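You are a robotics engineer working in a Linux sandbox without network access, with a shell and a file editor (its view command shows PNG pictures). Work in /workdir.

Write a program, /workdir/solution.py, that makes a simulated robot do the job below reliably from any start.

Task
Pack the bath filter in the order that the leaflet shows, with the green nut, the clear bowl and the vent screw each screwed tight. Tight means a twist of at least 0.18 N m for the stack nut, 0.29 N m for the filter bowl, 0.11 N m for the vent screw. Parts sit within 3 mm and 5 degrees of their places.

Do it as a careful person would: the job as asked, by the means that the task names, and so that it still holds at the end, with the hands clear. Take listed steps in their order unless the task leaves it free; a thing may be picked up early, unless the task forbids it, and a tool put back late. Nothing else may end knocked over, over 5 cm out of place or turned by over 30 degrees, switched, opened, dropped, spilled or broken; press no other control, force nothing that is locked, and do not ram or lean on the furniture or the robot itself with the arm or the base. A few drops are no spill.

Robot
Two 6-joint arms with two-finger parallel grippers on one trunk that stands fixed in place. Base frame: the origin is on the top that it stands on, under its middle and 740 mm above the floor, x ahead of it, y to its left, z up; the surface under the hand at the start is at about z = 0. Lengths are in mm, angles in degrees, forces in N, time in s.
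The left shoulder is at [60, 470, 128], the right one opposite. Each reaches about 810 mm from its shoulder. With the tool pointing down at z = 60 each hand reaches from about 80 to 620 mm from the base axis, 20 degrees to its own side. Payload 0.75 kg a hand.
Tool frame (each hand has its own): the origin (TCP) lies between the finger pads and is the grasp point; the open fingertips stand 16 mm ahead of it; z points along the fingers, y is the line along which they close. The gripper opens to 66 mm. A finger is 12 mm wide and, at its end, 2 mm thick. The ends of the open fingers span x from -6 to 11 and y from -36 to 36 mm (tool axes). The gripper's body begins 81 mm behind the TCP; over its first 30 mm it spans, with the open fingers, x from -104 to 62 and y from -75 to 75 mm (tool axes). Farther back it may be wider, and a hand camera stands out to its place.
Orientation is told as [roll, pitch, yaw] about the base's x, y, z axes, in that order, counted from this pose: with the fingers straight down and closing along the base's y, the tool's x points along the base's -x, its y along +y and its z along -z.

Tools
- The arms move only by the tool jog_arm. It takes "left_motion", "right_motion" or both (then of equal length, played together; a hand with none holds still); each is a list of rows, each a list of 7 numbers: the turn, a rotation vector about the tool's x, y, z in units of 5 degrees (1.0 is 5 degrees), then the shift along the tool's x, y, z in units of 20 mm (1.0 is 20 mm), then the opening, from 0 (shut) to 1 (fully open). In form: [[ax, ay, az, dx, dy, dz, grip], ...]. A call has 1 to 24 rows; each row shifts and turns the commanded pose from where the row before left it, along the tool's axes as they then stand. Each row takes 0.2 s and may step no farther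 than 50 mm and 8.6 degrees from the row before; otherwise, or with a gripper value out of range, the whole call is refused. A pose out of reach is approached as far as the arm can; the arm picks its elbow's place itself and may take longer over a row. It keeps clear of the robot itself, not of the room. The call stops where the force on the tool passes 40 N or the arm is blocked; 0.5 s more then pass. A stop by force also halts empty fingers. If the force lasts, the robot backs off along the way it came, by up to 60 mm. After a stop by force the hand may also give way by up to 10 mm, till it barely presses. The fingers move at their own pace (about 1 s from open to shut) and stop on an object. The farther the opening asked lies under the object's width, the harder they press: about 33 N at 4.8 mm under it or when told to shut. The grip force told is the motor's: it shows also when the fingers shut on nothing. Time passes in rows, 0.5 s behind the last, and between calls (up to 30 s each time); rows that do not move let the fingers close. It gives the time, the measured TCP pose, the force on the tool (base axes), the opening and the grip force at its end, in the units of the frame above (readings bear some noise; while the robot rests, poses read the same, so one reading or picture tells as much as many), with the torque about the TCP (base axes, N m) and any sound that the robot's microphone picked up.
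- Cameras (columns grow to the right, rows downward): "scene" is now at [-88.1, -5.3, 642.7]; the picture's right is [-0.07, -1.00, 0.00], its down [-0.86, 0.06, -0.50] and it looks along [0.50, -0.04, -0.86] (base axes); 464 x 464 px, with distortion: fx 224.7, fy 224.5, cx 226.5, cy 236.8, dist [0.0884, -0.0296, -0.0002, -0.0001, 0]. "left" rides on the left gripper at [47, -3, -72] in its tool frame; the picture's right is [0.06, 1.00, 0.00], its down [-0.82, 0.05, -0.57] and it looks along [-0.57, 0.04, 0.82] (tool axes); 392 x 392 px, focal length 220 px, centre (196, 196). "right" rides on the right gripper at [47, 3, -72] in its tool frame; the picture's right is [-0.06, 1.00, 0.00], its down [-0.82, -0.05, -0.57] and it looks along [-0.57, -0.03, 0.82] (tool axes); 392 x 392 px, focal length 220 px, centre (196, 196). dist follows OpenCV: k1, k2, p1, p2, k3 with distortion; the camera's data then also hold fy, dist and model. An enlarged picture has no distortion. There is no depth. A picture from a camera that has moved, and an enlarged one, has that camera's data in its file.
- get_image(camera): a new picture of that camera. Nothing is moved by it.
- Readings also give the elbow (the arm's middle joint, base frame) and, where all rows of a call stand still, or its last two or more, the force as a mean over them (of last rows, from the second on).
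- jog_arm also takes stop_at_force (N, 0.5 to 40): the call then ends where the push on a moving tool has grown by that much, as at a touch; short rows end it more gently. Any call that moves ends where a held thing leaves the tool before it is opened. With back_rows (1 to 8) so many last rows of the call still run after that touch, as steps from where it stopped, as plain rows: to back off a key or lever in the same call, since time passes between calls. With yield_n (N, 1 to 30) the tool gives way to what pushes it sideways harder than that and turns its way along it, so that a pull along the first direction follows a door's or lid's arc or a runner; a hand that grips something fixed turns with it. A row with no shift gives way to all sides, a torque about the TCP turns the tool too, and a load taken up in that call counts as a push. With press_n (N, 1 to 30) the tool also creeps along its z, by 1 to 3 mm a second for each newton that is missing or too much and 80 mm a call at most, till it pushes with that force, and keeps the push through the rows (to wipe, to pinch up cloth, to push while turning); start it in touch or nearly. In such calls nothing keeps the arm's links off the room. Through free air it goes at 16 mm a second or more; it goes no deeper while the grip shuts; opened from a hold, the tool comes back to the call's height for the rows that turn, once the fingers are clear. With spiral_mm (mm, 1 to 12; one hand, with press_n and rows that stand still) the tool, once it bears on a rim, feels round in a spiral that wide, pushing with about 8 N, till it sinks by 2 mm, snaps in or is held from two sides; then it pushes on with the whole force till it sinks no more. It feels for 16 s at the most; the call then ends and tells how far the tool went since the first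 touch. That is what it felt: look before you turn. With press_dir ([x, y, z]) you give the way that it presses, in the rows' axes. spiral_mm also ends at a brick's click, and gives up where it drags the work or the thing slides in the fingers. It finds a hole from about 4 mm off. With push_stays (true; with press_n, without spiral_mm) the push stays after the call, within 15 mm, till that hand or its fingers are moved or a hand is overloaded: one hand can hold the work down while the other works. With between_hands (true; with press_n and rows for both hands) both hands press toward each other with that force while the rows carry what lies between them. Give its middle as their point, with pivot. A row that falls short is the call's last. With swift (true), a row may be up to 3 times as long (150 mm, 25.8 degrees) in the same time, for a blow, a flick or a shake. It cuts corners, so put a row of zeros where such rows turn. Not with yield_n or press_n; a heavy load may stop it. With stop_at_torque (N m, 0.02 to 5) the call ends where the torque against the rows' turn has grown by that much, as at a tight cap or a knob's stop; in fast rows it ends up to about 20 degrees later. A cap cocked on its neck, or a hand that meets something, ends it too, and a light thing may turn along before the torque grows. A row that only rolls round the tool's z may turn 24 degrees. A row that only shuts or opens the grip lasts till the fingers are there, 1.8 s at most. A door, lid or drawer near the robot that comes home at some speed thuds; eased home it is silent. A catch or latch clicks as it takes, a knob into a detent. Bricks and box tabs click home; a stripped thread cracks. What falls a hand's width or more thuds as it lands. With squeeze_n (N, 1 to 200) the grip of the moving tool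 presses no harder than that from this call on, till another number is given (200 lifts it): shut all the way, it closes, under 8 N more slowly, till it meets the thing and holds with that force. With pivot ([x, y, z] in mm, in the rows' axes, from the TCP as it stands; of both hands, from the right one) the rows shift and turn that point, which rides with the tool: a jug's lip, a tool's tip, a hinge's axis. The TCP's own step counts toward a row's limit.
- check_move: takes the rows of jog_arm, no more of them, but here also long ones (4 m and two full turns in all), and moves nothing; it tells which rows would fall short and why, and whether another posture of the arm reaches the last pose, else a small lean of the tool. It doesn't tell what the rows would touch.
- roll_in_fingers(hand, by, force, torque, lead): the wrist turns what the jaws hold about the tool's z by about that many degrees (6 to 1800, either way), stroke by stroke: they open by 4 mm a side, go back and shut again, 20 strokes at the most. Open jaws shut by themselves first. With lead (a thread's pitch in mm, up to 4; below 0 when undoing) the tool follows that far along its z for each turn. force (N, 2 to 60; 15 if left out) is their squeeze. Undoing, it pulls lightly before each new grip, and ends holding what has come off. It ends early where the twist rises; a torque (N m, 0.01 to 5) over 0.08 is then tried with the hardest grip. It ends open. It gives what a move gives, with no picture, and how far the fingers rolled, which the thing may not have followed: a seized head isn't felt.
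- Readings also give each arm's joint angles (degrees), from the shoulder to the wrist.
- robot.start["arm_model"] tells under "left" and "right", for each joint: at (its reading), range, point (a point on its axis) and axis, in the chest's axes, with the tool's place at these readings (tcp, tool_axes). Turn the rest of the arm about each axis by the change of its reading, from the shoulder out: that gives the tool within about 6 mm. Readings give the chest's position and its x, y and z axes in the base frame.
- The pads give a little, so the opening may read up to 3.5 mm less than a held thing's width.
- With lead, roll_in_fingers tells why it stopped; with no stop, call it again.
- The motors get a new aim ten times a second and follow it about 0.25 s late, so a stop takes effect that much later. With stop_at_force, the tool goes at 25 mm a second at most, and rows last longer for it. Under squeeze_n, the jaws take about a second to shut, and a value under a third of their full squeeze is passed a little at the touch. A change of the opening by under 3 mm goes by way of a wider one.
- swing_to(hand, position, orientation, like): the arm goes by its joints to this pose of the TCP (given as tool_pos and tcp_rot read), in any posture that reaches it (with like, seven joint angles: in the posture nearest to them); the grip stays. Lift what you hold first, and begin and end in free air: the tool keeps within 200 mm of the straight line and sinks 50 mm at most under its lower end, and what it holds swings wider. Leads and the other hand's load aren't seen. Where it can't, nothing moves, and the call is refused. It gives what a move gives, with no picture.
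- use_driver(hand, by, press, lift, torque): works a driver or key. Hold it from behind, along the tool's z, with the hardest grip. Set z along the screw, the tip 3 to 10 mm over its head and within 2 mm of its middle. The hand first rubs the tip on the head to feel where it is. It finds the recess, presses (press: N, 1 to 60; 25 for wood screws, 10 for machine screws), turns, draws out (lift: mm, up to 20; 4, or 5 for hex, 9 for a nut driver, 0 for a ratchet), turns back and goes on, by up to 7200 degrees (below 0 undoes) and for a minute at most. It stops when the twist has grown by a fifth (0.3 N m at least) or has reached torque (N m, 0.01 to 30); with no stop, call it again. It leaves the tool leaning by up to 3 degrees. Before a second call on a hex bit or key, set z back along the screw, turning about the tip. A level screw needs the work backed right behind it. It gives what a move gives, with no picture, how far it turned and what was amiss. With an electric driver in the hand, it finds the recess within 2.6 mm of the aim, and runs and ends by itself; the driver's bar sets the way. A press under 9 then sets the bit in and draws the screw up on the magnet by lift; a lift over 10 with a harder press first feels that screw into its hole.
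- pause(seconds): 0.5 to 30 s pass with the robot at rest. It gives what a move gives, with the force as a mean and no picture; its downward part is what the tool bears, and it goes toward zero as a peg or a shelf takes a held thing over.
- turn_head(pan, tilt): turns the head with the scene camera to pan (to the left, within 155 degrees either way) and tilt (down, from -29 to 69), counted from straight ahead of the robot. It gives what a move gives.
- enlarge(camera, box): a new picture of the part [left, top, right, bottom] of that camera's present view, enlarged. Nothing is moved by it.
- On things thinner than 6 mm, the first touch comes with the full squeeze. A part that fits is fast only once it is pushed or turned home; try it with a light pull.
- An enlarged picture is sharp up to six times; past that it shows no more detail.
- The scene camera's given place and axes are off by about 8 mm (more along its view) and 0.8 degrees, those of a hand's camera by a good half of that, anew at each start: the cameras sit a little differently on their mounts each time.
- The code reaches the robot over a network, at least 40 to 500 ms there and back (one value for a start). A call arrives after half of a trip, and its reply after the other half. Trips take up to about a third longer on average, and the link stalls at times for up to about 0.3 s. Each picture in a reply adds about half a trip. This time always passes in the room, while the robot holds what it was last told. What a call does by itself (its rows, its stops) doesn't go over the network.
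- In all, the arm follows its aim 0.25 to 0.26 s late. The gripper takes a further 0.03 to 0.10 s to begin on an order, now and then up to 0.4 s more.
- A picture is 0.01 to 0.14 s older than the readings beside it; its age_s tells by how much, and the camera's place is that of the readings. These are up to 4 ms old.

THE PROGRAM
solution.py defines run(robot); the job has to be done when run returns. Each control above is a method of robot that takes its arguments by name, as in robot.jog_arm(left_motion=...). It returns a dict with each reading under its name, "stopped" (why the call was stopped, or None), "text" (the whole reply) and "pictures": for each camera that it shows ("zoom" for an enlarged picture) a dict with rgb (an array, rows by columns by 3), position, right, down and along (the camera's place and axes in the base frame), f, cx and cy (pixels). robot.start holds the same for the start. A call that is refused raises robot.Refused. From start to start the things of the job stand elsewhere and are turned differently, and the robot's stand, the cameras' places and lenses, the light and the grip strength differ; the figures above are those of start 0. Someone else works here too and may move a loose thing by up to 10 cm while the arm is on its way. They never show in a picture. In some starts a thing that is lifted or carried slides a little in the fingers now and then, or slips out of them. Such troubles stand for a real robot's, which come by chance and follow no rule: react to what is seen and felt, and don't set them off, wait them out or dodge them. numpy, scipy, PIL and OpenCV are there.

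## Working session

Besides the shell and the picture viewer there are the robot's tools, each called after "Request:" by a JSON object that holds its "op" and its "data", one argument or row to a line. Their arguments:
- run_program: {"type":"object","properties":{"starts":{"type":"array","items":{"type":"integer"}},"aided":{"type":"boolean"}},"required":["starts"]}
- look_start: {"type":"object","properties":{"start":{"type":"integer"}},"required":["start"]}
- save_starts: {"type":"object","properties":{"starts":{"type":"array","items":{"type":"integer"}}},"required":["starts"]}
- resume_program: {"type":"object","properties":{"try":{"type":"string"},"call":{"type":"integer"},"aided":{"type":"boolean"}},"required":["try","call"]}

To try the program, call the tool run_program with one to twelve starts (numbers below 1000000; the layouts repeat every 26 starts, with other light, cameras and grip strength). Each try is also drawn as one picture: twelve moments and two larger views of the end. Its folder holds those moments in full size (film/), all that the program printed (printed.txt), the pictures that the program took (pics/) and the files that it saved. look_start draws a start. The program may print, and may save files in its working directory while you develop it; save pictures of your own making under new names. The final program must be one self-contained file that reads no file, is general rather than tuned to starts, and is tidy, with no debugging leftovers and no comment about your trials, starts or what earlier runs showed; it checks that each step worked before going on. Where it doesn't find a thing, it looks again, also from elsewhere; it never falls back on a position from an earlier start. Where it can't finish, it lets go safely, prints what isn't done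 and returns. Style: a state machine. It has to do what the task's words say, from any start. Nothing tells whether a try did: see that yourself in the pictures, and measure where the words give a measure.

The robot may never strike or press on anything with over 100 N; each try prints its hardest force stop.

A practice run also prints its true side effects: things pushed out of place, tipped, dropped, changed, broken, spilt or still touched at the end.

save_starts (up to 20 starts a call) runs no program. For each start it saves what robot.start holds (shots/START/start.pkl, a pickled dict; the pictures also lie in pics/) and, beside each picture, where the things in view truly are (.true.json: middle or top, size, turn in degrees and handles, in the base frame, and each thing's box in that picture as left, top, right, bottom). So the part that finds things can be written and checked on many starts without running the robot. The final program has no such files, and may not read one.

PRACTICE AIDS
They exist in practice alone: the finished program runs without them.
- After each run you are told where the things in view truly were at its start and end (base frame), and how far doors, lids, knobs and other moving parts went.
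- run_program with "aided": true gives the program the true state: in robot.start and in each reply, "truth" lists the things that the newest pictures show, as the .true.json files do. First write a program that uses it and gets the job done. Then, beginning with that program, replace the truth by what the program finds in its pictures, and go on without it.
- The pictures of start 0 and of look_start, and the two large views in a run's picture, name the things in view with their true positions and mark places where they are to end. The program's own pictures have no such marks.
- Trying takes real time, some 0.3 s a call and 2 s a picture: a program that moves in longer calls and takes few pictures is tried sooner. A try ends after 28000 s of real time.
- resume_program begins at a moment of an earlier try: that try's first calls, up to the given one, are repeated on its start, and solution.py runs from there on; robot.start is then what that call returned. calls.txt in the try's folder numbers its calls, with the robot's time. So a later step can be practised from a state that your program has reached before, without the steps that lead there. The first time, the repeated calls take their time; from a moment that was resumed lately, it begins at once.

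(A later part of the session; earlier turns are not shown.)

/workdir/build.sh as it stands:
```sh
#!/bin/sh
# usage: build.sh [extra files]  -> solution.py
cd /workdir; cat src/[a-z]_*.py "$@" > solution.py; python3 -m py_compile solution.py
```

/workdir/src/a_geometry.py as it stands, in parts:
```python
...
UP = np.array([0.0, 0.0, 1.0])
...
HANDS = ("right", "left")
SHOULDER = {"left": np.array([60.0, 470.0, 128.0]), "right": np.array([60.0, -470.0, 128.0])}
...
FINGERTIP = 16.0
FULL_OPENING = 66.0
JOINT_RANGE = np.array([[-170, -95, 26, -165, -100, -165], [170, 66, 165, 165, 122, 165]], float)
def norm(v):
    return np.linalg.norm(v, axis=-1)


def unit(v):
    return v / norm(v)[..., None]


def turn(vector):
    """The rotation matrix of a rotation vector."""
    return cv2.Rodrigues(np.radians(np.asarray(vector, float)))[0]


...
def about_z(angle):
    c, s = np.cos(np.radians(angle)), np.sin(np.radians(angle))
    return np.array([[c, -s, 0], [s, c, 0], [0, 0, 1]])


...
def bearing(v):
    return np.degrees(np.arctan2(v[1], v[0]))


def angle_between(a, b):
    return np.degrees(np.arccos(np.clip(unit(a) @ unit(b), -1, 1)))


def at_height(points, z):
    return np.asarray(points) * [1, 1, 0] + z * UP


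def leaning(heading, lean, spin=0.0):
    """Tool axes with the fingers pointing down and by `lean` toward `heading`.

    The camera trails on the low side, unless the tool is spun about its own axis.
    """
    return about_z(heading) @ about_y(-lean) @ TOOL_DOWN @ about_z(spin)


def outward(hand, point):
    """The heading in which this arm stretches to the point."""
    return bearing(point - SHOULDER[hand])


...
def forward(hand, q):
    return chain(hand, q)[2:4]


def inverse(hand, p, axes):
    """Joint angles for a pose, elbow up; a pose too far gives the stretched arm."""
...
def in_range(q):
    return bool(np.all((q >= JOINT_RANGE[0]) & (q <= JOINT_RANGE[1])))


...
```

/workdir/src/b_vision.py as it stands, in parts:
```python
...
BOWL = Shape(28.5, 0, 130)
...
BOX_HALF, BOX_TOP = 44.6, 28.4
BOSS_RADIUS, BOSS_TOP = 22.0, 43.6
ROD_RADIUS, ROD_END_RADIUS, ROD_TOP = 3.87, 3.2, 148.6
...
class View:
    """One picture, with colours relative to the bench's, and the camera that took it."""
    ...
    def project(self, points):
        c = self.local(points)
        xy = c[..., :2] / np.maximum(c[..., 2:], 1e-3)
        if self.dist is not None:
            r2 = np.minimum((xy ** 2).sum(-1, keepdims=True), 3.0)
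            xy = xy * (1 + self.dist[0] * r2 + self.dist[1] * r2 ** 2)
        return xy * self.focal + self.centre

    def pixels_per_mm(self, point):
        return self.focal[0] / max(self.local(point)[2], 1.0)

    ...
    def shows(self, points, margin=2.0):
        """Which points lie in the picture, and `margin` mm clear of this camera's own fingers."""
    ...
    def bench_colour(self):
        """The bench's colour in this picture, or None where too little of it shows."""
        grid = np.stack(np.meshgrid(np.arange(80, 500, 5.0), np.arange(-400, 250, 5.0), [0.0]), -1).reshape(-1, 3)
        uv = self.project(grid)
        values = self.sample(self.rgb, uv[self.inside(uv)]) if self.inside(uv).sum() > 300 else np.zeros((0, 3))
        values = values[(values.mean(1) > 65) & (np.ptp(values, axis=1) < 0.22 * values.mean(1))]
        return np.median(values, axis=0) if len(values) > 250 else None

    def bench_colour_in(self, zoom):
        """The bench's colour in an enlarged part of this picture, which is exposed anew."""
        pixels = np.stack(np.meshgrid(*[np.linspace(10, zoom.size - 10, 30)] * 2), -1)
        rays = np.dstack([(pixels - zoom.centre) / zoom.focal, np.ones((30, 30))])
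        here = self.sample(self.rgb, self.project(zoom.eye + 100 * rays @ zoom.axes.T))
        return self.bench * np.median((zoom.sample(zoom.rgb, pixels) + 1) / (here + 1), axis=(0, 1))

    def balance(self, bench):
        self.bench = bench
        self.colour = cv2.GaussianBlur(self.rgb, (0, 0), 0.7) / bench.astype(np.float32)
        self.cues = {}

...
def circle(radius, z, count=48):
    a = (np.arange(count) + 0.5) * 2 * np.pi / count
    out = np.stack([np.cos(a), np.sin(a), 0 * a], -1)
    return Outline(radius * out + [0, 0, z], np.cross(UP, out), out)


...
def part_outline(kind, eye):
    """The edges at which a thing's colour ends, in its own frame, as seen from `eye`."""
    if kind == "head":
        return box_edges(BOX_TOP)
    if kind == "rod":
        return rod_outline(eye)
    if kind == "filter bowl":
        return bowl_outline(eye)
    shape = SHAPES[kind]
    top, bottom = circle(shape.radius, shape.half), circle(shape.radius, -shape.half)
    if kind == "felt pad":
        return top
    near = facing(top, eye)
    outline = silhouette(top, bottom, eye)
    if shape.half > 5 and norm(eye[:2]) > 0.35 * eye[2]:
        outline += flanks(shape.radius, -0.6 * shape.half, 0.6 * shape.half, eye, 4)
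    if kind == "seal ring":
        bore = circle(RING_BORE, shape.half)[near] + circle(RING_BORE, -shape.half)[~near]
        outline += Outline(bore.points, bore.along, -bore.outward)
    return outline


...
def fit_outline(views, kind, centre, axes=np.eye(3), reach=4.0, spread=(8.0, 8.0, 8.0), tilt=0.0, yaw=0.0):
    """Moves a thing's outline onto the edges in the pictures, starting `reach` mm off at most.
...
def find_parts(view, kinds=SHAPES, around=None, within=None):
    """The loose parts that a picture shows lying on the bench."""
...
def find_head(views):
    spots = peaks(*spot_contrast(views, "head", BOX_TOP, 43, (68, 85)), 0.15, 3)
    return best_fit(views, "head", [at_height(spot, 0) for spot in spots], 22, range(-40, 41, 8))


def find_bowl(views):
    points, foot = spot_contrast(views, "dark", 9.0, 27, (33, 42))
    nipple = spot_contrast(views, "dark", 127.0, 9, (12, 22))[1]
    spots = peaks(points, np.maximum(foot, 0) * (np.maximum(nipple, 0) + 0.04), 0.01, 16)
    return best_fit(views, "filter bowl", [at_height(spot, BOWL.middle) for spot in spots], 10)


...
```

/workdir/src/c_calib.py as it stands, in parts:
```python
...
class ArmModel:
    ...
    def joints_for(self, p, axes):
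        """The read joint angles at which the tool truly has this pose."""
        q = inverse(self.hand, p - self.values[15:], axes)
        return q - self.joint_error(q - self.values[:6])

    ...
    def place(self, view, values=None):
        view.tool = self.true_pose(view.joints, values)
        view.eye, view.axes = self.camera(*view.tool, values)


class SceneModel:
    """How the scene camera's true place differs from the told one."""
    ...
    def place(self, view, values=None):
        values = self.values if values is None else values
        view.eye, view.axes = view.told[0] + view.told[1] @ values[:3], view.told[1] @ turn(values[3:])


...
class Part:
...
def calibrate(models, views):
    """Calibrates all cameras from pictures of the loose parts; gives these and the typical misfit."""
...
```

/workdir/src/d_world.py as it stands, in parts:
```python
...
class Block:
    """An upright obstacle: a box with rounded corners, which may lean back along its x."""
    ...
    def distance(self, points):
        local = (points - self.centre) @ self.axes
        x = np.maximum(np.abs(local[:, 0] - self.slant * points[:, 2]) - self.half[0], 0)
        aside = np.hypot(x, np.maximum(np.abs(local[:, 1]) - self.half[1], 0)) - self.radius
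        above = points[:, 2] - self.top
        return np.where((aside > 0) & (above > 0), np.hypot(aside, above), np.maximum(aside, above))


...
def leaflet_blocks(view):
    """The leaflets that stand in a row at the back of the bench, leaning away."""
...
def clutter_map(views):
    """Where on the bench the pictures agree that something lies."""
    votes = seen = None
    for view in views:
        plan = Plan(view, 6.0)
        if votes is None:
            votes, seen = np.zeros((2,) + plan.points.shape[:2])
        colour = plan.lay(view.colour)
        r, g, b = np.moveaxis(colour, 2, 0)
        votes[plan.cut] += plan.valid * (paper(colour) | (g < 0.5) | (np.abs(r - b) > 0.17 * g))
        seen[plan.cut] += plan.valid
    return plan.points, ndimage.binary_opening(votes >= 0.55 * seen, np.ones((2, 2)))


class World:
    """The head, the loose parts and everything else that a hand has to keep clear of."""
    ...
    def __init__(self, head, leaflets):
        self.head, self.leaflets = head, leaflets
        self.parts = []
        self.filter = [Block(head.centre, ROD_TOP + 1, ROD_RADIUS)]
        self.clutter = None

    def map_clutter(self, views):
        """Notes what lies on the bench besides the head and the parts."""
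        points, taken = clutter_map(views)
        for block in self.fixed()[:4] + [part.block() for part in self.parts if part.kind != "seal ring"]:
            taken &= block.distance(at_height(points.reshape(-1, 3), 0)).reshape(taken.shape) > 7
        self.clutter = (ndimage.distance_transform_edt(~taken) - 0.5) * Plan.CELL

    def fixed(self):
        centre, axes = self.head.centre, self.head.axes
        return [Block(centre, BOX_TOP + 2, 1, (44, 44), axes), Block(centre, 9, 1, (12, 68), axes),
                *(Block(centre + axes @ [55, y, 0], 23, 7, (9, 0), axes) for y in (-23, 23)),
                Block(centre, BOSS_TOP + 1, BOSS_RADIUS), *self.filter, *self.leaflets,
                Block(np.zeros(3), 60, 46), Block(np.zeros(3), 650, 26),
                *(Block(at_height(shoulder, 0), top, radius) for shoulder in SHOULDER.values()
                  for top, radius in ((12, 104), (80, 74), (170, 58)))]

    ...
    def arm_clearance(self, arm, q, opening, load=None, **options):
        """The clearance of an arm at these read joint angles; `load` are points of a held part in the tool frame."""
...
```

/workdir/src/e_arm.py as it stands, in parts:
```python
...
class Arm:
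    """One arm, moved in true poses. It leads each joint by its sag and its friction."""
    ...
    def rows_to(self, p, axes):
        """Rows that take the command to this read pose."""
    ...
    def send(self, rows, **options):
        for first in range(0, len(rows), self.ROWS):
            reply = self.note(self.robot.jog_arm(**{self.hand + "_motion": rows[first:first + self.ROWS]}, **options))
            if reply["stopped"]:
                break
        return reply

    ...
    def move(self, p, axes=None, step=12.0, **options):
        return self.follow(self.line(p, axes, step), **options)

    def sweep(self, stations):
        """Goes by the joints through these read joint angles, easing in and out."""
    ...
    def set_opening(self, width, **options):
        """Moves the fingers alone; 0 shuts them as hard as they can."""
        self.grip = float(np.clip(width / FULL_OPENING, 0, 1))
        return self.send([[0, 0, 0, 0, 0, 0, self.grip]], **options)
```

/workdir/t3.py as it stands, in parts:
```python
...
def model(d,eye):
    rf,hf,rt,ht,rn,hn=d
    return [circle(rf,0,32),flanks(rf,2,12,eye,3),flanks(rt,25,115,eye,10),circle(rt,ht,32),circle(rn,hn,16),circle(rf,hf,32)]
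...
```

View /workdir/v/a.png

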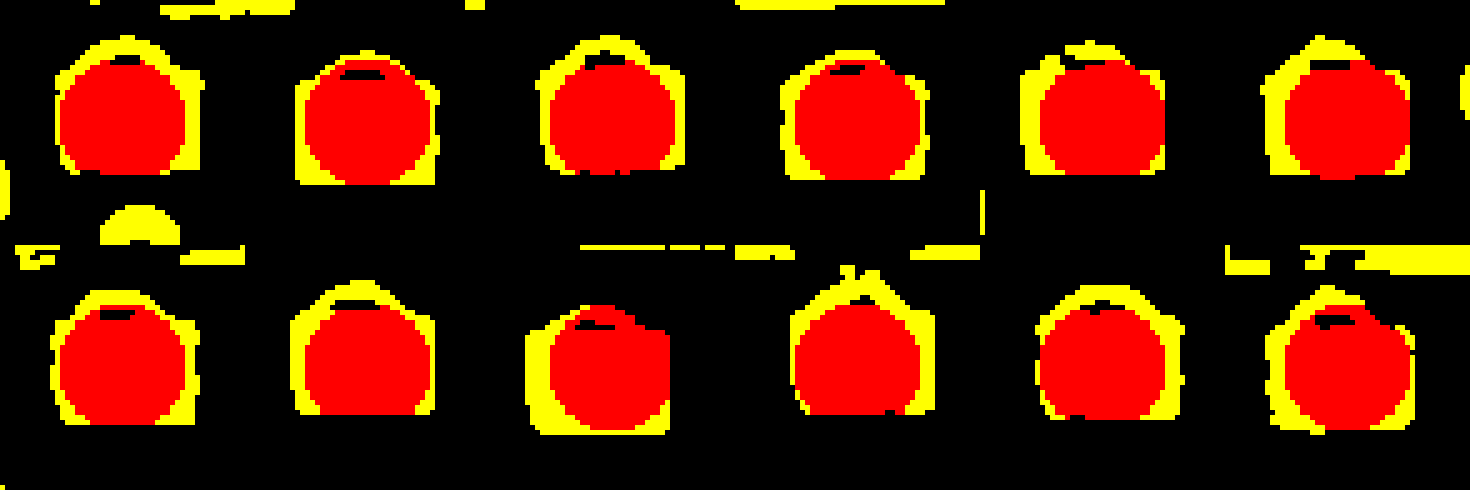

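```bash
cd /workdir && python3 - <<'E'
import re
p='src/d_world.py';s=open(p).read()
s=s.replace('''        self.clutter = None

    def map_clutter''','''        self.rest = []
        self.clutter = None

    def map_clutter''')
s=s.replace('''        for block in self.fixed()[:4] + [part.block() for part in self.parts if part.kind != "seal ring"]:
            taken &= block.distance(at_height(points.reshape(-1, 3), 0)).reshape(taken.shape) > 7
''','''        rings = [part.centre for part in self.parts if part.kind == "seal ring"]
        self.rest = [Block(at_height(ring, 0), 12, 1, (21, 35), self.head.axes) for ring in rings]
        known = self.fixed()[:4] + [part.block() for part in self.parts] + [Block(at_height(ring, 0), 12, 44) for ring in rings]
        for block in known:
            taken &= block.distance(at_height(points.reshape(-1, 3), -99)).reshape(taken.shape) > 7
''')
s=s.replace("*self.filter, *self.leaflets,","*self.filter, *self.rest, *self.leaflets,")
open(p,'w').write(s)
E
cat > src/f_plan.py <<'E'
# ---------------------------------------------------------------------------- planning

STACK = ("grid disc", "felt pad", "grid disc", "carbon pad", "grid disc", "felt pad",
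         "grid disc", "carbon pad", "grid disc", "felt pad", "press disc")
LEAFLET_ORDER = ("seal ring", *STACK, "stack nut", "filter bowl", "vent screw")

# A hand that leans this much lets the rod pass between its finger rail and its bracket.
THREADING_LEAN = 24.0
HOVER_GAP = 30.0
LOOK_HEIGHT = 45.0


@dataclass
class Hold:
    """How a hand holds an upright part: the tool's axes at heading 0, and the part's middle in the tool frame."""
    arm: Arm
    part: Part
    attitude: np.ndarray
    seat: np.ndarray
    opening: float

    def pose(self, centre, heading):
        axes = about_z(heading) @ self.attitude
        return centre - axes @ self.seat, axes

    def joints(self, centre, heading):
        return self.arm.model.joints_for(*self.pose(centre, heading))

    def part_pose(self):
        """Where the held part is now, and its axes."""
        p, axes = self.arm.pose
        return p + axes @ self.seat, axes @ self.attitude.T

    def correct(self, fit):
        """Takes over how a picture shows the part lying in the fingers."""
        p, axes = self.arm.pose
        self.seat = (fit.centre - p) @ axes
        tilted = self.attitude @ axes.T @ fit.axes[:, 2]
        self.attitude = turn(np.cross(tilted, UP) / np.sinc(angle_between(tilted, UP) / 180) * 180 / np.pi) @ self.attitude

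    def load(self):
        """Points of the held part in the tool frame."""
        shape = self.part.shape
        heights = np.linspace(-shape.half, shape.half, int(shape.half / 8) + 2)
        return self.seat + np.vstack([circle(shape.radius, z, 12).points for z in heights]) @ self.attitude


def fingertip_hold(arm, part, lean, spin=0.0, gap=6.0):
    """The hold in which the fingertips reach down the part's side almost to its lower edge."""
    axes = leaning(0, lean, spin)
    corners = np.array([[-6, 0, FINGERTIP], [8.4, 0, FINGERTIP + 0.5]]) @ axes.T
    lowest = corners[:, 2].min()
    pinch = axes @ [2.0, 0, FINGERTIP - 2]
    depth = {"filter bowl": 32.0, "vent screw": 13.0}.get(part.kind, 2 * part.shape.half - 1.0)
    if part.kind == "seal ring" and part.centre[2] > 8:
        depth = 5.0
    if part.kind == "filter bowl":
        pinch = axes @ [1.0, 0, FINGERTIP - 10]
    middle = at_height(pinch, lowest + depth - part.shape.half)
    return Hold(arm, part, axes, middle @ axes, min(2 * (part.shape.radius + gap), FULL_OPENING))


def headings_about(hand, point, step=10):
    """Headings, beginning with the one in which the arm stretches to the point."""
    return [(outward(hand, point) + side * off, off) for off in range(0, 181, step) for side in ((1, -1) if off % 180 else (1,))]


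def best_heading(world, hold, centre, heights, enough):
    """The heading that leaves most room with the part's middle at these heights over `centre`."""
    best = -np.inf, None
    for heading, off in headings_about(hold.arm.hand, centre):
        bonus = -off / 60
        if best[0] >= enough + bonus:
            break
        joints = [hold.joints(centre + height * UP, heading) for height in heights]
        if all(in_range(q) for q in joints):
            room = min(world.arm_clearance(hold.arm, q, hold.opening, but=hold.part) for q in joints)
            if min(room, enough) + bonus > best[0]:
                best = min(room, enough) + bonus, heading
    return best


def within_reach(hand, p, axes):
    """Joint angles for a read pose, drawn in toward the shoulder as far as the arm's reach demands."""
    inward = unit(at_height(SHOULDER[hand] - p, 0))
    for pull in range(0, 400, 10):
        q = inverse(hand, p + pull * inward, axes)
        if q[2] >= JOINT_RANGE[0, 2]:
            break
    return np.clip(q, *JOINT_RANGE)


def route(world, arm, goal, opening, hold=None):
    """Stations on a free way to these joint angles: straight if that is clear, else over the top."""
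    options = {"load": hold.load(), "but": hold.part} if hold else {}

    def room(stations):
        least = np.inf
        for a, b in zip([arm.q, *stations], stations):
            for q in np.linspace(a, b, int(np.abs(b - a).max() / 2.5) + 2):
                way = min(norm(forward(arm.hand, q)[0] - end) for end in ends)
                wanted = min(tight + 0.3 * way, 28.0)
                least = min(least, world.arm_clearance(arm, q, opening, **options) - wanted)
                if least <= best[0]:
                    return least
        return least

    def raised(q, height, pull):
        p, axes = forward(arm.hand, q)
        return within_reach(arm.hand, at_height(p, max(p[2], height)) + pull * unit(at_height(SHOULDER[arm.hand] - p, 0)), axes)

    ends = [forward(arm.hand, q)[0] for q in (arm.q, goal)]
    tight = min(world.arm_clearance(arm, q, opening, **options) for q in (arm.q, goal)) - 2
    ways = [[goal]]
    for height in (110, 205, 250, 310):
        ways += [[raised(arm.q, height, 0), raised(goal, height, 0), goal],
                 [raised(arm.q, height, 0), raised((arm.q + goal) / 2, height, 90), raised(goal, height, 0), goal]]
    best = -np.inf, None
    for way in ways:
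        best = max(best, (room(way), way), key=lambda option: option[0])
        if best[0] >= 0:
            break
    return best[1]


E
cat > src/g_job.py <<'E'
# ---------------------------------------------------------------------------- the job


class Cameras:
    """Takes pictures and places them by the calibration."""

    def __init__(self, robot, arms):
        self.robot, self.arms = robot, arms
        self.models = {"scene": SceneModel(), **{hand: arm.model for hand, arm in arms.items()}}
        self.bench = dict.fromkeys(self.models, np.full(3, 140.0))

    def placed(self, picture, camera):
        view = View(picture, camera, self.arms.get(camera))
        self.models[camera].place(view)
        return view

    def picture(self, camera):
        reply = self.robot.get_image(camera=camera)
        view = self.placed(reply["pictures"][camera], camera)
        if view.joints is not None:
            self.arms[camera].q = view.joints
        colour = view.bench_colour()
        if colour is not None:
            self.bench[camera] = colour
        view.balance(self.bench[camera])
        return view

    def closer(self, view, point, radius):
        """An enlarged picture of what lies within `radius` of the point in that view."""
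        half = int(np.clip(radius * view.pixels_per_mm(point), view.size / 12, view.size / 2))
        u, v = np.clip(view.project(point), half, view.size - half).astype(int).tolist()
        reply = self.robot.enlarge(camera=view.camera, box=[u - half, v - half, u + half, v + half])
        zoom = self.placed(reply["pictures"]["zoom"], view.camera)
        if zoom.joints is not None:
            zoom.joints = view.joints
            self.models[view.camera].place(zoom)
            zoom.axes = view.axes @ view.told[1].T @ zoom.told[1]
        zoom.balance(view.bench_colour_in(zoom))
        return zoom


# Where the right hand looks from, counted from the head: x, y, z, lean, and the x, y that its camera turns to.
SURVEY = ((-30, -260, 225, 10, -250, -150), (10, -140, 215, -5, -100, 0), (-60, -170, 215, 20, 0, 0),
          (-170, -170, 235, -12, 0, -230), (-220, -90, 215, 8, 100, 0), (-130, -60, 215, 0, 0, 0),
          (-160, 20, 215, 25, 0, 0), (0, -30, 225, 22, -200, 0))


class Job:
    """The state machine. Each state is a method that returns the next one."""

    def __init__(self, robot):
        self.robot = robot
        self.arms = {hand: Arm(robot, hand) for hand in HANDS}
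        self.cameras = Cameras(robot, self.arms)
        self.world = None
        self.step = 0
        self.hold = None
        self.heading = None
        self.busy = None

    @property
    def kind(self):
        return LEAFLET_ORDER[self.step]

    def park(self, arm):
        goal = arm.model.joints_for(np.array([280, SHOULDER[arm.hand][1], 320]), leaning(0, 0))
        arm.sweep(route(self.world, arm, goal, arm.opening) if self.world else [goal])

    def travel(self, arm, goal, opening, hold=None):
        if self.busy not in (None, arm):
            self.park(self.busy)
        self.busy = arm
        return arm.sweep(route(self.world, arm, goal, opening, hold))

    def overview(self, pan):
        self.robot.turn_head(pan=pan, tilt=56)
        whole = self.cameras.picture("scene")
        return whole, [self.cameras.closer(whole, np.array([x, y, 0.0]), 190) for x in (430, 150) for y in (130, -110, -350)]

    def look_around(self, arm, head):
        side = 1 if arm.hand == "right" else -1
        views = []
        for x, y, z, lean, look_x, look_y in SURVEY:
            p = head + [x, side * y, z]
            heading = outward(arm.hand, p)
            spin = (heading - bearing([look_x - x, side * (look_y - y)]) + 180) % 360 - 180
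            arm.sweep([within_reach(arm.hand, p, leaning(heading, lean, np.clip(spin, -150, 150)))])
            views.append(self.cameras.picture(arm.hand))
        self.park(arm)
        return views

    def survey(self):
        for arm in self.arms.values():
            self.park(arm)
        whole, views = self.overview(-15)
        head = find_head(views)
        for arm in self.arms.values():
            views += self.look_around(arm, at_height(head.centre, 0))
        parts, misfit = calibrate(self.cameras.models, views)
        self.cameras.models["scene"].place(whole)
        head = find_head(views)
        head = fit_outline(views, "rod", at_height(head.centre, 0), head.axes, 2.0, (2, 2, 0), yaw=1.0)
        self.world = World(head, leaflet_blocks(whole))
        bowl = find_bowl(views)
        self.world.parts = parts + ([Part("filter bowl", at_height(bowl.centre, BOWL.middle))] if bowl else [])
        for part in parts:
            part.sightings = []
        self.world.map_clutter(views)
        self.log("misfit", misfit, "head", head.centre, head.support, [(p.kind[:4], p.centre[:2].round()) for p in self.world.parts])
        return self.choose

    def seat_height(self):
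        if self.kind == "seal ring":
            return BOX_TOP + 1.6 + 2
        return BOSS_TOP + 8 * (self.step - 1) + self.hold.part.shape.half

    def choose(self):
        options = []
        for part in self.world.parts:
            for arm in self.arms.values():
                if part.kind == self.kind:
                    lean = THREADING_LEAN if self.step < 12 else 8
                    hold = fingertip_hold(arm, part, lean)
                    over = self.world.head.centre + (ROD_TOP + HOVER_GAP + part.shape.half) * UP
                    if in_range(hold.joints(over, outward(arm.hand, over))):
                        room, heading = best_heading(self.world, hold, part.centre, (0, 20, LOOK_HEIGHT), 9 if self.step else 3)
                        options.append((room + (arm is self.busy), heading, hold))
        room, self.heading, self.hold = max(options, key=lambda o: o[0])
        self.log("choose", self.kind, self.hold.arm.hand, self.hold.part.centre, room, self.heading)
        if self.heading is None:
            return None
        return self.approach

    def approach(self):
        hold, arm, part = self.hold, self.hold.arm, self.hold.part
        arm.grip = hold.opening / FULL_OPENING
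        self.travel(arm, hold.joints(part.centre + LOOK_HEIGHT * UP, self.heading), hold.opening)
        view = self.cameras.picture(arm.hand)
        fit = fit_outline([view], part.kind, part.centre, spread=(6, 6, 0))
        self.log("look", fit and (fit.centre - part.centre, fit.visible, fit.support), view=view, fit=fit)
        if not fit or fit.support < 0.6:
            found = find_parts(view, [part.kind], part.centre, 110)
            self.log("moved", [f.centre for f in found])
            return None
        part.centre = fit.centre
        return self.grasp

    def grasp(self):
        hold, arm, part = self.hold, self.hold.arm, self.hold.part
        arm.move(*hold.pose(part.centre + 8 * UP, self.heading))
        arm.move(*hold.pose(part.centre, self.heading), step=3)
        self.log("down", hold.part_pose()[0] - part.centre)
        reply = arm.set_opening(0)
        self.log("shut", arm.opening, reply[arm.hand + "_grip_force"], hold.part_pose()[0] - part.centre)
        reply = arm.move(*hold.pose(part.centre + LOOK_HEIGHT * UP, self.heading))
        self.log("lifted", arm.opening, reply["stopped"])
        self.world.parts.remove(part)
        return self.carry

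    def carry(self):
        hold, arm = self.hold, self.hold.arm
        over = self.world.head.centre + (ROD_TOP + HOVER_GAP + hold.part.shape.half) * UP
        self.heading = outward(arm.hand, over)
        reply = self.travel(arm, hold.joints(over, self.heading), arm.opening, hold)
        self.log("carried", arm.opening, reply["stopped"], hold.part_pose()[0] - over)
        return self.align

    def align(self):
        hold, arm, head = self.hold, self.hold.arm, self.world.head
        view = self.cameras.picture(arm.hand)
        centre, axes = hold.part_pose()
        zoom = self.cameras.closer(view, centre - 12 * UP, 45)
        fit = fit_outline([view], hold.part.kind, centre, axes, spread=(3, 3, 3), tilt=5)
        rod = fit_outline([zoom], "rod", head.centre, head.axes, 2.0, (2, 2, 0.5))
        self.log("held", fit and ((fit.centre - centre) @ about_z(self.heading), fit.tilt, fit.visible, fit.support), view=view, fit=fit)
        self.log("rod", rod and ((rod.centre - head.centre) @ about_z(self.heading), rod.visible, rod.support), view=zoom, fit=rod)
        if fit and fit.support > 0.5:
            hold.correct(fit)
        self.axis = rod.centre if rod and rod.support > 0.5 else head.centre
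        return self.thread

    def put(self, height, step):
        goal = self.axis + height * UP
        reply = self.hold.arm.move(*self.hold.pose(goal, self.heading), step=step)
        miss = self.hold.part_pose()[0] - goal
        self.log("put", round(height, 1), miss @ about_z(self.heading), reply["stopped"], reply[self.hold.arm.hand + "_contact_force"])
        return miss

    def thread(self):
        hold, arm = self.hold, self.hold.arm
        tip = ROD_TOP + hold.part.shape.half
        self.put(tip + 8, 8)
        self.put(tip + 2.5, 2)
        miss = self.put(tip - 6, 1.5)
        if miss[2] > 2:
            self.log("blocked", view=self.cameras.picture(arm.hand))
            return None
        self.put(self.seat_height() + 4, 8)
        self.put(self.seat_height() + 0.5, 2)
        return self.release

    def release(self):
        hold, arm = self.hold, self.hold.arm
        arm.set_opening(hold.opening)
        p, axes = arm.pose
        arm.move(p - 45 * axes[:, 2])
        view = self.cameras.picture(arm.hand)
        expected = at_height(self.world.head.centre, self.seat_height())
        fit = fit_outline([view], self.kind, expected, spread=(2, 2, 3))
        self.log("placed", fit and (fit.centre - expected, fit.visible, fit.support), view=view, fit=fit)
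        arm.move(at_height(arm.pose[0] - 25 * axes[:, 2], max(arm.pose[0][2] + 25, 120)))
        self.world.filter = [Block(self.world.head.centre, ROD_TOP + 1, ROD_RADIUS),
                             Block(self.world.head.centre, self.seat_height() + hold.part.shape.half, 21)]
        self.step += 1
        return self.choose if self.step < 12 else None
E
cat > devrun.py <<'E'


# ---- development harness
import pickle, os, traceback
np.set_printoptions(suppress=True, precision=2, linewidth=200)
class Counting:
    def __init__(s, robot): s._r = robot; s.n = 0; s.start = robot.start; s.Refused = robot.Refused; s.last = robot.start
    def __getattr__(s, k):
        f = getattr(s._r, k)
        def call(**kw):
            s.n += 1
            s.last = f(**kw)
            return s.last
        return call
def _fmt(x):
    if isinstance(x, (float, np.floating)): return '%.2f' % x
    if isinstance(x, (tuple, list)): return '(' + ', '.join(map(_fmt, x)) + ')'
    return str(x)
def _log(self, *a, view=None, fit=None):
    tag = ''
    if view is not None:
        _log.k += 1; tag = ' [v%d]' % _log.k
        im = cv2.resize(np.clip(view.rgb, 0, 255).astype(np.uint8), None, fx=2, fy=2, interpolation=cv2.INTER_CUBIC)
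        for f in (fit if isinstance(fit, list) else [fit]):
            if f:
                o = part_outline(f.kind, (view.eye - f.centre) @ f.axes); P = f.centre + o.points @ f.axes.T
                for u in np.clip(view.project(P[view.shows(P)]), -99, 999) * 2 - .5: cv2.circle(im, tuple(np.int32(u * 16)), 14, (255, 0, 0), -1, cv2.LINE_AA, 4)
        cv2.putText(im, '%d %s' % (_log.k, a[0]), (5, 25), 0, 0.8, (255, 255, 0), 2)
        cv2.imwrite('v%03d.jpg' % _log.k, im[..., ::-1])
        d = dict(view.__dict__); d['rgb'] = view.rgb.astype(np.uint8); d['colour'] = None; d['cues'] = {}; d['masks'] = {}
        pickle.dump((d, [f and dict(f.__dict__) for f in (fit if isinstance(fit, list) else [fit])]), open('v%03d.pkl' % _log.k, 'wb'))
    with open('log.txt', 'a') as f: f.write('%4d %6.1f ' % (self.robot.n, self.robot.last.get('clock', 0)) + ' '.join(map(_fmt, a)) + tag + '\n')
_log.k = 0
Job.log = _log
class _P(pickle.Pickler):
    def persistent_id(s, o):
        if isinstance(o, Counting): return 'robot'
        if isinstance(o, type) and o.__name__ in globals() and globals()[o.__name__] is o and o.__module__ == Job.__module__: return 'class:' + o.__name__
class _U(pickle.Unpickler):
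    def persistent_load(s, k): return s.robot if k == 'robot' else globals()[k[6:]]
def run(robot):
    robot = Counting(robot)
    if RESUME:
        u = _U(open(RESUME, 'rb')); u.robot = robot
        job, name, robot.n = u.load()
        state = getattr(job, STATE or name)
    else:
        job = Job(robot); state = job.survey
    while state:
        job.log('==', state.__name__, job.step)
        _P(open('s%04d_%s.pkl' % (robot.n, state.__name__), 'wb')).dump((job, state.__name__, robot.n))
        try: state = state()
        except Exception:
            job.log(traceback.format_exc()); print(traceback.format_exc()[-600:]); break
    print('ended at step', job.step)
RESUME = STATE = None
E
./build.sh devrun.py
```

```text
(no output)
```

Request:
{"op": "run_program", "data": {
  "starts": [0,2]
}}

```text
start 0: the program ran to its end; ended at 122 s after 63 calls; force stops 0; side effects: filter seal is still touched; picture: runs/014_start0/film.png
truly, at the start (base frame, mm): seal ring middle [475.0, 100.0, 14.0], turned -90.0 degrees; grid disc middle [361.0, 166.0, 4.0], turned -105.0 degrees; felt pad middle [330.0, -359.0, 4.0], turned 174.0 degrees; grid disc middle [315.0, 66.0, 4.0], turned -96.0 degrees; carbon pad middle [195.0, -247.0, 4.0], turned 160.0 degrees; grid disc middle [187.0, -43.0, 4.0], turned -109.0 degrees; felt pad middle [408.0, 93.0, 4.0], turned -14.0 degrees; grid disc middle [438.0, 181.0, 4.0], turned -64.0 degrees; carbon pad middle [419.0, -140.0, 4.0], turned -101.0 degrees; grid disc middle [239.0, 189.0, 4.0], turned 37.0 degrees; felt pad middle [210.0, -327.0, 4.0], turned 160.0 degrees; press disc middle [316.0, -238.0, 4.0], turned -115.0 degrees; stack nut middle [461.0, -17.0, 7.0], turned -99.0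 degrees; filter bowl middle [455.0, -234.0, 65.0], turned -99.0 degrees; vent screw middle [254.0, 69.0, 11.0], turned -8.0 degrees; trial strip middle [333.0, 295.0, 14.0], turned -89.0 degrees
truly, at the end (base frame, mm): seal ring middle [367.0, -52.0, 153.0], turned -88.0 degrees; grid disc middle [361.0, 166.0, 4.0], turned -105.0 degrees; felt pad middle [330.0, -359.0, 4.0], turned 174.0 degrees; grid disc middle [315.0, 66.0, 4.0], turned -96.0 degrees; carbon pad middle [195.0, -247.0, 4.0], turned 160.0 degrees; grid disc middle [187.0, -43.0, 4.0], turned -109.0 degrees; felt pad middle [408.0, 93.0, 4.0], turned -14.0 degrees; grid disc middle [438.0, 181.0, 4.0], turned -64.0 degrees; carbon pad middle [419.0, -140.0, 4.0], turned -101.0 degrees; grid disc middle [239.0, 189.0, 4.0], turned 37.0 degrees; felt pad middle [210.0, -327.0, 4.0], turned 160.0 degrees; press disc middle [316.0, -238.0, 4.0], turned -115.0 degrees; stack nut middle [461.0, -17.0, 7.0], turned -99.0 degrees; filter bowl middle [455.0, -234.0, 65.0], turned -99.0 degrees; vent screw middle [254.0, 69.0, 11.0], turned -8.0 degrees; filter leaflet middle [624.0, -86.0, 133.0], turned -88.0 degrees
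ended at step 0

start 2: the program ran to its end; ended at 117 s after 51 calls; force stops 0; side effects: none; picture: runs/014_start2/film.png
truly, at the start (base frame, mm): seal ring middle [475.0, 100.0, 14.0], turned -90.0 degrees; grid disc middle [104.0, -10.0, 4.0], turned -82.0 degrees; felt pad middle [364.0, -173.0, 4.0], turned -150.0 degrees; grid disc middle [179.0, 132.0, 4.0], turned 97.0 degrees; carbon pad middle [291.0, -222.0, 4.0], turned 111.0 degrees; grid disc middle [256.0, -14.0, 4.0], turned -32.0 degrees; felt pad middle [170.0, -123.0, 4.0], turned -105.0 degrees; grid disc middle [524.0, 198.0, 4.0], turned 54.0 degrees; carbon pad middle [66.0, -199.0, 4.0], turned -32.0 degrees; grid disc middle [419.0, 200.0, 4.0], turned 99.0 degrees; felt pad middle [445.0, -210.0, 4.0], turned 31.0 degrees; press disc middle [438.0, -298.0, 4.0], turned -11.0 degrees; stack nut middle [339.0, 87.0, 7.0], turned -169.0 degrees; filter bowl middle [185.0, -241.0, 65.0], turned 58.0 degrees; vent screw middle [248.0, 117.0, 11.0], turned 55.0 degrees; trial strip middle [299.0, 292.0, 14.0], turned -93.0 degrees
truly, at the end (base frame, mm): seal ring middle [475.0, 100.0, 14.0], turned -90.0 degrees; grid disc middle [104.0, -10.0, 4.0], turned -82.0 degrees; felt pad middle [364.0, -173.0, 4.0], turned -150.0 degrees; grid disc middle [179.0, 132.0, 4.0], turned 97.0 degrees; carbon pad middle [291.0, -222.0, 4.0], turned 111.0 degrees; grid disc middle [256.0, -14.0, 4.0], turned -32.0 degrees; felt pad middle [170.0, -123.0, 4.0], turned -105.0 degrees; grid disc middle [524.0, 198.0, 4.0], turned 54.0 degrees; carbon pad middle [66.0, -199.0, 4.0], turned -32.0 degrees; grid disc middle [419.0, 200.0, 4.0], turned 99.0 degrees;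 felt pad middle [445.0, -210.0, 4.0], turned 31.0 degrees; press disc middle [438.0, -298.0, 4.0], turned -11.0 degrees; stack nut middle [339.0, 87.0, 7.0], turned -169.0 degrees; filter bowl middle [185.0, -241.0, 65.0], turned 58.0 degrees; vent screw middle [248.0, 117.0, 11.0], turned 55.0 degrees; trial strip middle [435.0, 297.0, 14.0], turned -90.0 degrees
ended at step 0
```

```bash
cd /workdir && cat runs/014_start0/log.txt; echo; cat runs/014_start2/log.txt; ls runs/014_start0
```

```text
   0    0.0 == survey 0
  50   89.1 misfit 0.41 head [367.75 -52.67   0.  ] 0.72 ((seal, [479.  97.]), (grid, [189. -44.]), (grid, [318.  64.]), (grid, [366. 164.]), (grid, [244. 188.]), (grid, [443. 179.]), (felt, [412.  91.]), (felt, [ 210. -329.]), (felt, [ 330. -362.]), (carb, [ 422. -143.]), (carb, [ 196. -249.]), (pres, [ 318. -241.]), (stac, [465. -20.]), (vent, [257.  67.]), (filt, [ 457. -237.]))
  50   89.1 == choose 0
  50   89.1 choose seal ring left [479.28  96.72  14.  ] 2.67 -61.68
  50   89.1 == approach 0
  52    0.0 look ([-0.73 -0.08  0.  ], 1.00, 0.64) [v1]
  52    0.0 == grasp 0
  54  110.5 down [ 0.27  0.83 -1.  ]
  55  111.9 shut 56.80 32.70 [ 0.16  1.12 -2.21]
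  56  113.2 lifted 56.80 None
  56  113.2 == carry 0
  57  116.7 carried 56.80 None [-2.13 -1.51 -1.12]
  57  116.7 == align 0
  59    0.0 held ([ 2.07 -0.28  2.08], 4.57, 0.89, 0.41) [v2]
  59    0.0 rod ([-0.05 -0.25 -0.18], 0.66, 0.57) [v3]
  59    0.0 == thread 0
  60  118.1 put 158.60 [0.29 0.61 0.79] None (13.10, -22.00, 5.00)
  61  119.5 put 153.10 [-0.35  1.13  0.96] None (5.00, -8.40, -0.20)
  62  121.4 put 144.60 [1.53 0.71 5.23] None (4.00, -7.80, 5.70)
  63    0.0 blocked [v4]

   0    0.0 == survey 0
  49   98.5 misfit 0.41 head [368.82 -49.63   0.  ] 0.77 ((seal, [479. 100.]), (grid, [260. -13.]), (grid, [108.  -9.]), (grid, [183. 133.]), (grid, [424. 200.]), (grid, [529. 198.]), (felt, [ 368. -172.]), (felt, [ 448. -210.]), (felt, [ 174. -122.]), (carb, [ 295. -222.]), (carb, [  70. -199.]), (pres, [ 442. -298.]), (stac, [344.  87.]), (vent, [251. 117.]), (filt, [ 188. -240.]))
  49   98.5 == choose 0
  49   98.5 choose seal ring left [479.49 100.37  14.  ] 2.67 -61.38
  49   98.5 == approach 0
  51    0.0 look ([-1.32  0.17  0.  ], 1.00, 0.52) [v1]
  51    0.0 moved ([478.74  99.49  11.6 ])
calls.txt
film
film.png
log.txt
pics
printed.txt
s0000_survey.pkl
s0050_approach.pkl
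s0050_choose.pkl
s0052_grasp.pkl
s0056_carry.pkl
s0057_align.pkl
s0059_thread.pkl
solution.py
v001.jpg
v001.pkl
v002.jpg
v002.pkl
v003.jpg
v003.pkl
v004.jpg
v004.pkl
```

```bash
cd /workdir && cat > vv.py <<'E'
import sys,cv2,numpy as np
# usage: vv.py cols size run:k,k,k ...
cols,size=int(sys.argv[1]),int(sys.argv[2]);ims=[]
for a in sys.argv[3:]:
    r,ks=a.split(':');r=r if '_' in r else r
    for k in ks.split(','):
        im=cv2.imread(f'/workdir/runs/{r}/v{int(k):03d}.jpg');ims.append(cv2.resize(im,(size,size),interpolation=cv2.INTER_AREA))
out=np.zeros((size*-(-len(ims)//cols),size*cols,3),np.uint8)
for k,i in enumerate(ims): out[k//cols*size:k//cols*size+size,k%cols*size:k%cols*size+size]=i
cv2.imwrite('/workdir/v/a.png',out)
E
python3 vv.py 3 600 014_start0:1,2,3,4 014_start2:1
```

```text
(no output)
```

View /workdir/v/a.png

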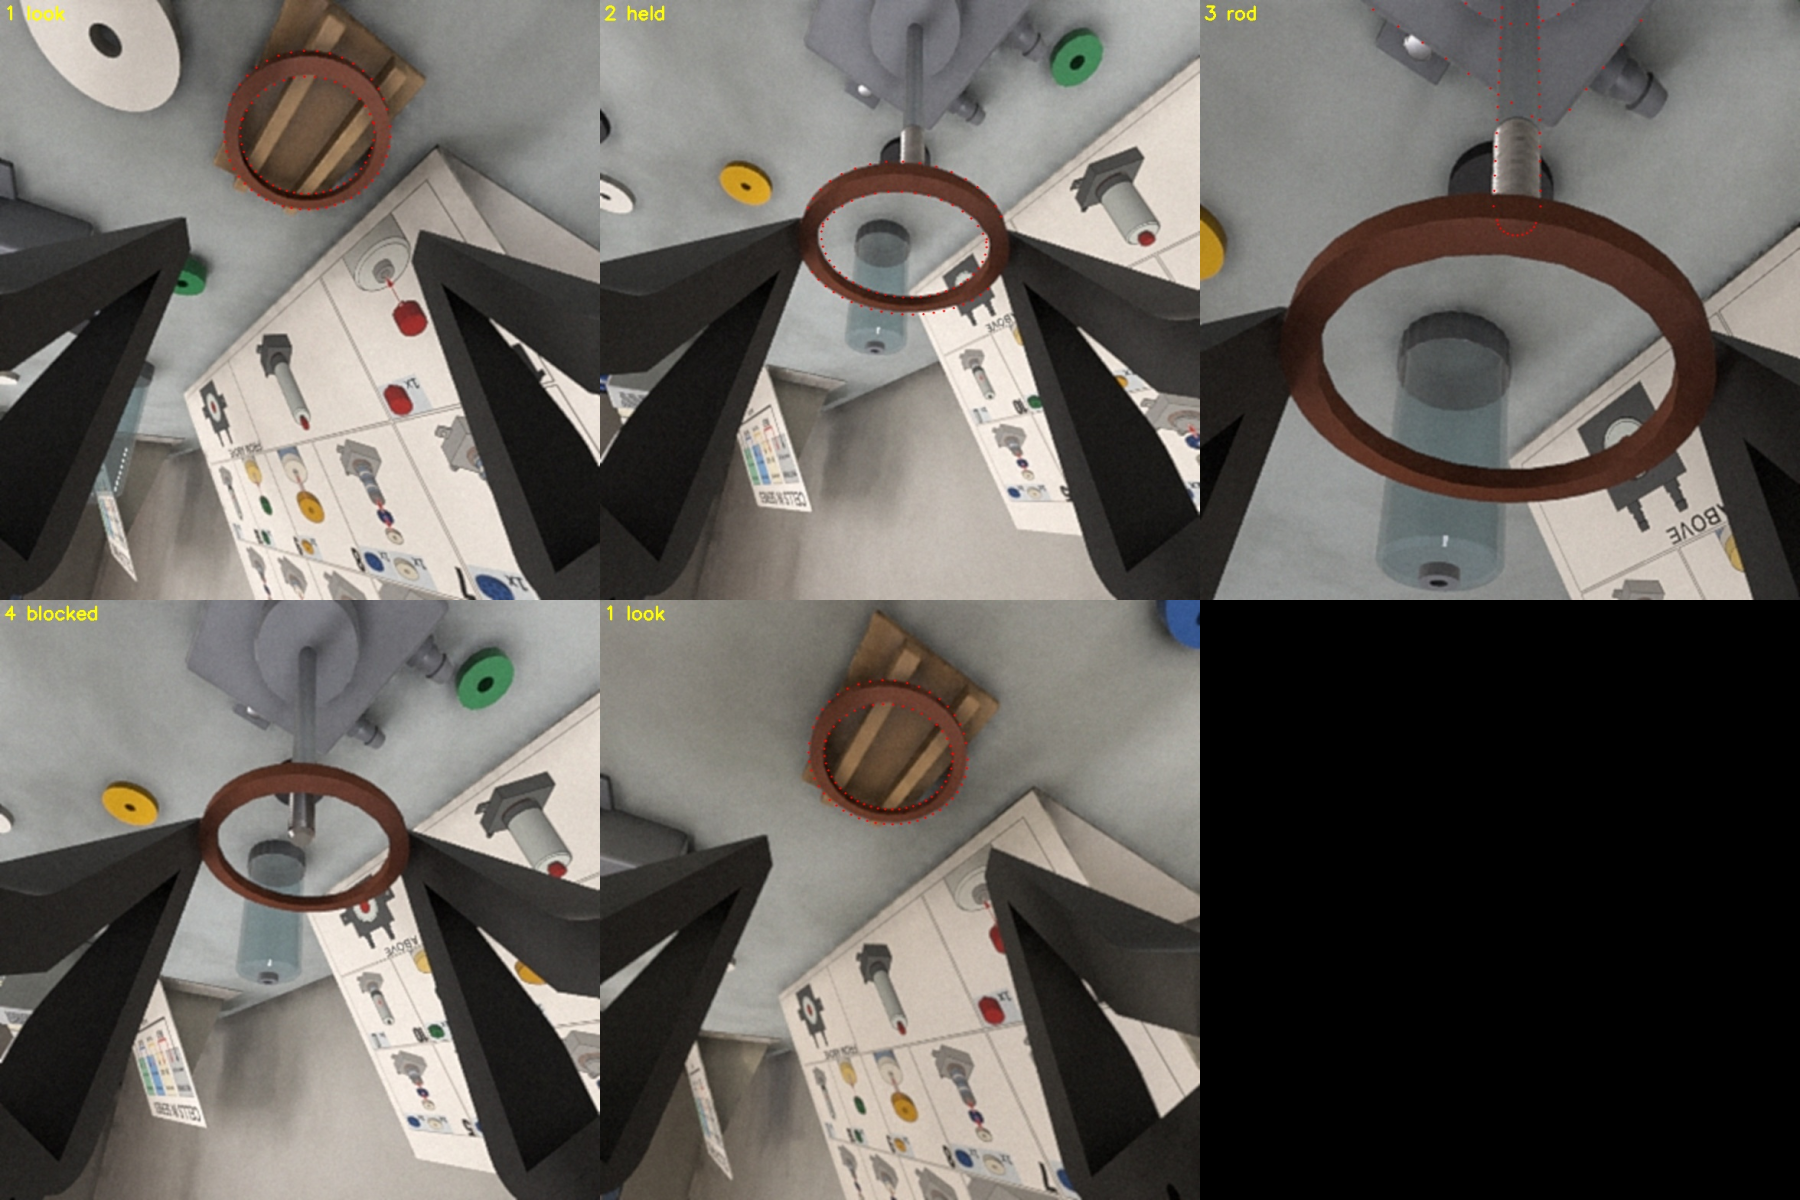

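```bash
cd /workdir && cat > x2.py <<'E'
RESUME='/workdir/runs/014_start0/s0059_thread.pkl';STATE='exp'
def exp(self):
    for h in (165,160,157,154,152,150,148,146,144,142,140,136):
        m=self.put(h,1.5);self.log('   q',self.hold.arm.q,self.hold.arm.trim.ravel())
        if m[2]>8: break
    self.log("end", view=self.cameras.picture(self.hold.arm.hand))
Job.exp=exp
E
./build.sh devrun.py x2.py
```

```text
(no output)
```

Request:
{"op": "resume_program", "data": {
  "try": "014_start0",
  "call": 59
}}

```text
start 0: the program ran to its end; ended at 132 s after 13 calls; force stops 0; side effects: filter seal is still touched; picture: runs/015_start0/film.png
truly, at the start (base frame, mm): seal ring middle [475.0, 100.0, 14.0], turned -90.0 degrees; grid disc middle [361.0, 166.0, 4.0], turned -105.0 degrees; felt pad middle [330.0, -359.0, 4.0], turned 174.0 degrees; grid disc middle [315.0, 66.0, 4.0], turned -96.0 degrees; carbon pad middle [195.0, -247.0, 4.0], turned 160.0 degrees; grid disc middle [187.0, -43.0, 4.0], turned -109.0 degrees; felt pad middle [408.0, 93.0, 4.0], turned -14.0 degrees; grid disc middle [438.0, 181.0, 4.0], turned -64.0 degrees; carbon pad middle [419.0, -140.0, 4.0], turned -101.0 degrees; grid disc middle [239.0, 189.0, 4.0], turned 37.0 degrees; felt pad middle [210.0, -327.0, 4.0], turned 160.0 degrees; press disc middle [316.0, -238.0, 4.0], turned -115.0 degrees; stack nut middle [461.0, -17.0, 7.0], turned -99.0 degrees; filter bowl middle [455.0, -234.0, 65.0], turned -99.0 degrees; vent screw middle [254.0, 69.0, 11.0], turned -8.0 degrees; trial strip middle [333.0, 295.0, 14.0], turned -89.0 degrees
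truly, at the end (base frame, mm): seal ring middle [365.0, -51.0, 138.0], turned -88.0 degrees; grid disc middle [361.0, 166.0, 4.0], turned -105.0 degrees; felt pad middle [330.0, -359.0, 4.0], turned 174.0 degrees; grid disc middle [315.0, 66.0, 4.0], turned -96.0 degrees; carbon pad middle [195.0, -247.0, 4.0], turned 160.0 degrees; grid disc middle [187.0, -43.0, 4.0], turned -109.0 degrees; felt pad middle [408.0, 93.0, 4.0], turned -14.0 degrees; grid disc middle [438.0, 181.0, 4.0], turned -64.0 degrees; carbon pad middle [419.0, -140.0, 4.0], turned -101.0 degrees; grid disc middle [239.0, 189.0, 4.0], turned 37.0 degrees; felt pad middle [210.0, -327.0, 4.0], turned 160.0 degrees; press disc middle [316.0, -238.0, 4.0], turned -115.0 degrees; stack nut middle [461.0, -17.0, 7.0], turned -99.0 degrees; filter bowl middle [455.0, -234.0, 65.0], turned -99.0 degrees; vent screw middle [254.0, 69.0, 11.0], turned -8.0 degrees; filter leaflet middle [624.0, -86.0, 133.0], turned -88.0 degrees
ended at step 0
```

```bash
cd /workdir && cat $(ls -d runs/015*)/log.txt
```

```text
  59  116.9 == exp 0
  60  119.5 put 165 [-0.01  0.64 -0.14] None (13.50, -23.30, 5.30)
  60  119.5    q [-59.59  35.    50.85   1.12  70.88  -3.29] [-0.02  0.23 -0.31  0.05 -0.11  0.21  0.03  0.12 -0.12 -0.22 -0.05  0.09]
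  61  120.9 put 160 [0.15 0.83 1.07] None (7.70, -13.00, -0.30)
  61  120.9    q [-59.57  34.86  51.84   1.13  69.92  -3.29] [-0.04  0.29 -0.31 -0.1  -0.11  0.21  0.01  0.12 -0.07 -0.22 -0.05  0.26]
  62  122.0 put 157 [0.48 0.46 0.05] None (-2.00, 3.90, 2.30)
  62  122.0    q [-59.54  35.18  51.97   0.93  69.77  -2.84] [-0.09  0.29 -0.31 -0.08 -0.47  0.21 -0.03 -0.15  0.29 -0.22 -0.05  0.03]
  63  123.2 put 154 [0.88 0.49 1.36] None (11.20, -18.50, 5.10)
  63  123.2    q [-59.54  35.17  52.34   0.94  69.3   -2.85] [-0.13 -0.01 -0.31 -0.06 -0.8  -0.02 -0.03 -0.15  0.65 -0.21 -0.05  0.03]
  64  124.4 put 152 [-0.28 -0.35 -2.14] None (13.10, -22.40, 3.70)
  64  124.4    q [-59.57  34.87  53.88   0.78  68.15  -2.93] [-0.16 -0.07 -0.31  0.1  -0.66 -0.18 -0.03 -0.15  0.42 -0.05 -0.05  0.03]
  65  125.1 put 150 [ 0.47  0.2  -0.01] None (13.80, -22.40, 4.50)
  65  125.1    q [-59.55  34.79  54.09   0.9   67.73  -3.41] [-0.19 -0.06 -0.31  0.1  -0.49  0.1  -0.03 -0.15  0.37  0.01 -0.05  0.03]
  66  126.1 put 148 [-0.11  0.25 -1.92] None (9.80, -15.20, 4.50)
  66  126.1    q [-59.58  34.71  54.94   1.    67.07  -3.22] [-0.21  0.   -0.31  0.1  -0.13  0.1  -0.03 -0.09  0.01 -0.03 -0.05  0.13]
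  67  126.8 put 146 [ 0.42 -0.06  1.49] None (-10.30, 18.80, -5.00)
  67  126.8    q [-59.59  34.77  54.61   0.94  67.25  -2.83] [-0.2   0.   -0.09  0.12 -0.13  0.1  -0.03 -0.09  0.01 -0.03 -0.15 -0.11]
  68  128.0 put 144 [0.16 0.16 2.97] None (6.10, -11.40, 4.20)
  68  128.0    q [-59.57  34.88  54.44   0.94  67.49  -3.09] [-0.22 -0.11 -0.09  0.12 -0.49  0.09 -0.05 -0.19  0.37 -0.01 -0.15 -0.11]
  69  129.3 put 142 [0.22 1.06 2.96] None (11.80, -19.20, 4.00)
  69  129.3    q [-59.58  34.81  54.99   1.24  66.94  -3.13] [-0.23 -0.15 -0.09 -0.13 -0.8   0.11 -0.06 -0.19  0.73 -0.26 -0.15 -0.09]
  70  130.7 put 140 [ 0.17 -1.23 -1.7 ] None (6.30, -11.60, 4.60)
  70  130.7    q [-59.6   34.77  56.34   0.62  65.59  -3.19] [-0.23 -0.15 -0.09  0.17 -0.45  0.18 -0.06 -0.19  0.43 -0.26 -0.15 -0.01]
  71  131.6 put 136 [-0.18  0.01 -0.82] None (8.40, -13.60, 4.60)
  71  131.6    q [-59.57  34.7   57.04   0.9   64.97  -3.2 ] [-0.25 -0.08 -0.09  0.17 -0.21  0.18 -0.07 -0.12  0.16 -0.2  -0.15  0.07]
  72    0.0 end [v1]
```

```bash
cd /workdir && cat > x2.py <<'E'
RESUME='/workdir/runs/014_start0/s0059_thread.pkl';STATE='exp'
def exp(self):
    a=self.hold.arm;self.put(230,10);q0=a.q.copy();out=[]
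    seq=list(np.arange(0,1.61,0.2))+list(np.arange(1.4,-1.61,-0.2))+list(np.arange(-1.4,1.61,0.2))+[1.6]*4+[0]*4+[-1.6]*4+[0]*3+[1.6,-1.6,1.6,-1.6]
    for d in seq:
        c=q0+d*np.array([1,1,-1,1,1,1.])
        r=a.send(a.rows_to(*forward(a.hand,c)))
        out.append((r['clock'],c,a.q.copy(),np.array(r['left_joint angles']),r['left_contact_force'],r['left_moment']))
    pickle.dump(out,open('loop.pkl','wb'))
Job.exp=exp
E
./build.sh devrun.py x2.py
```

```text
(no output)
```

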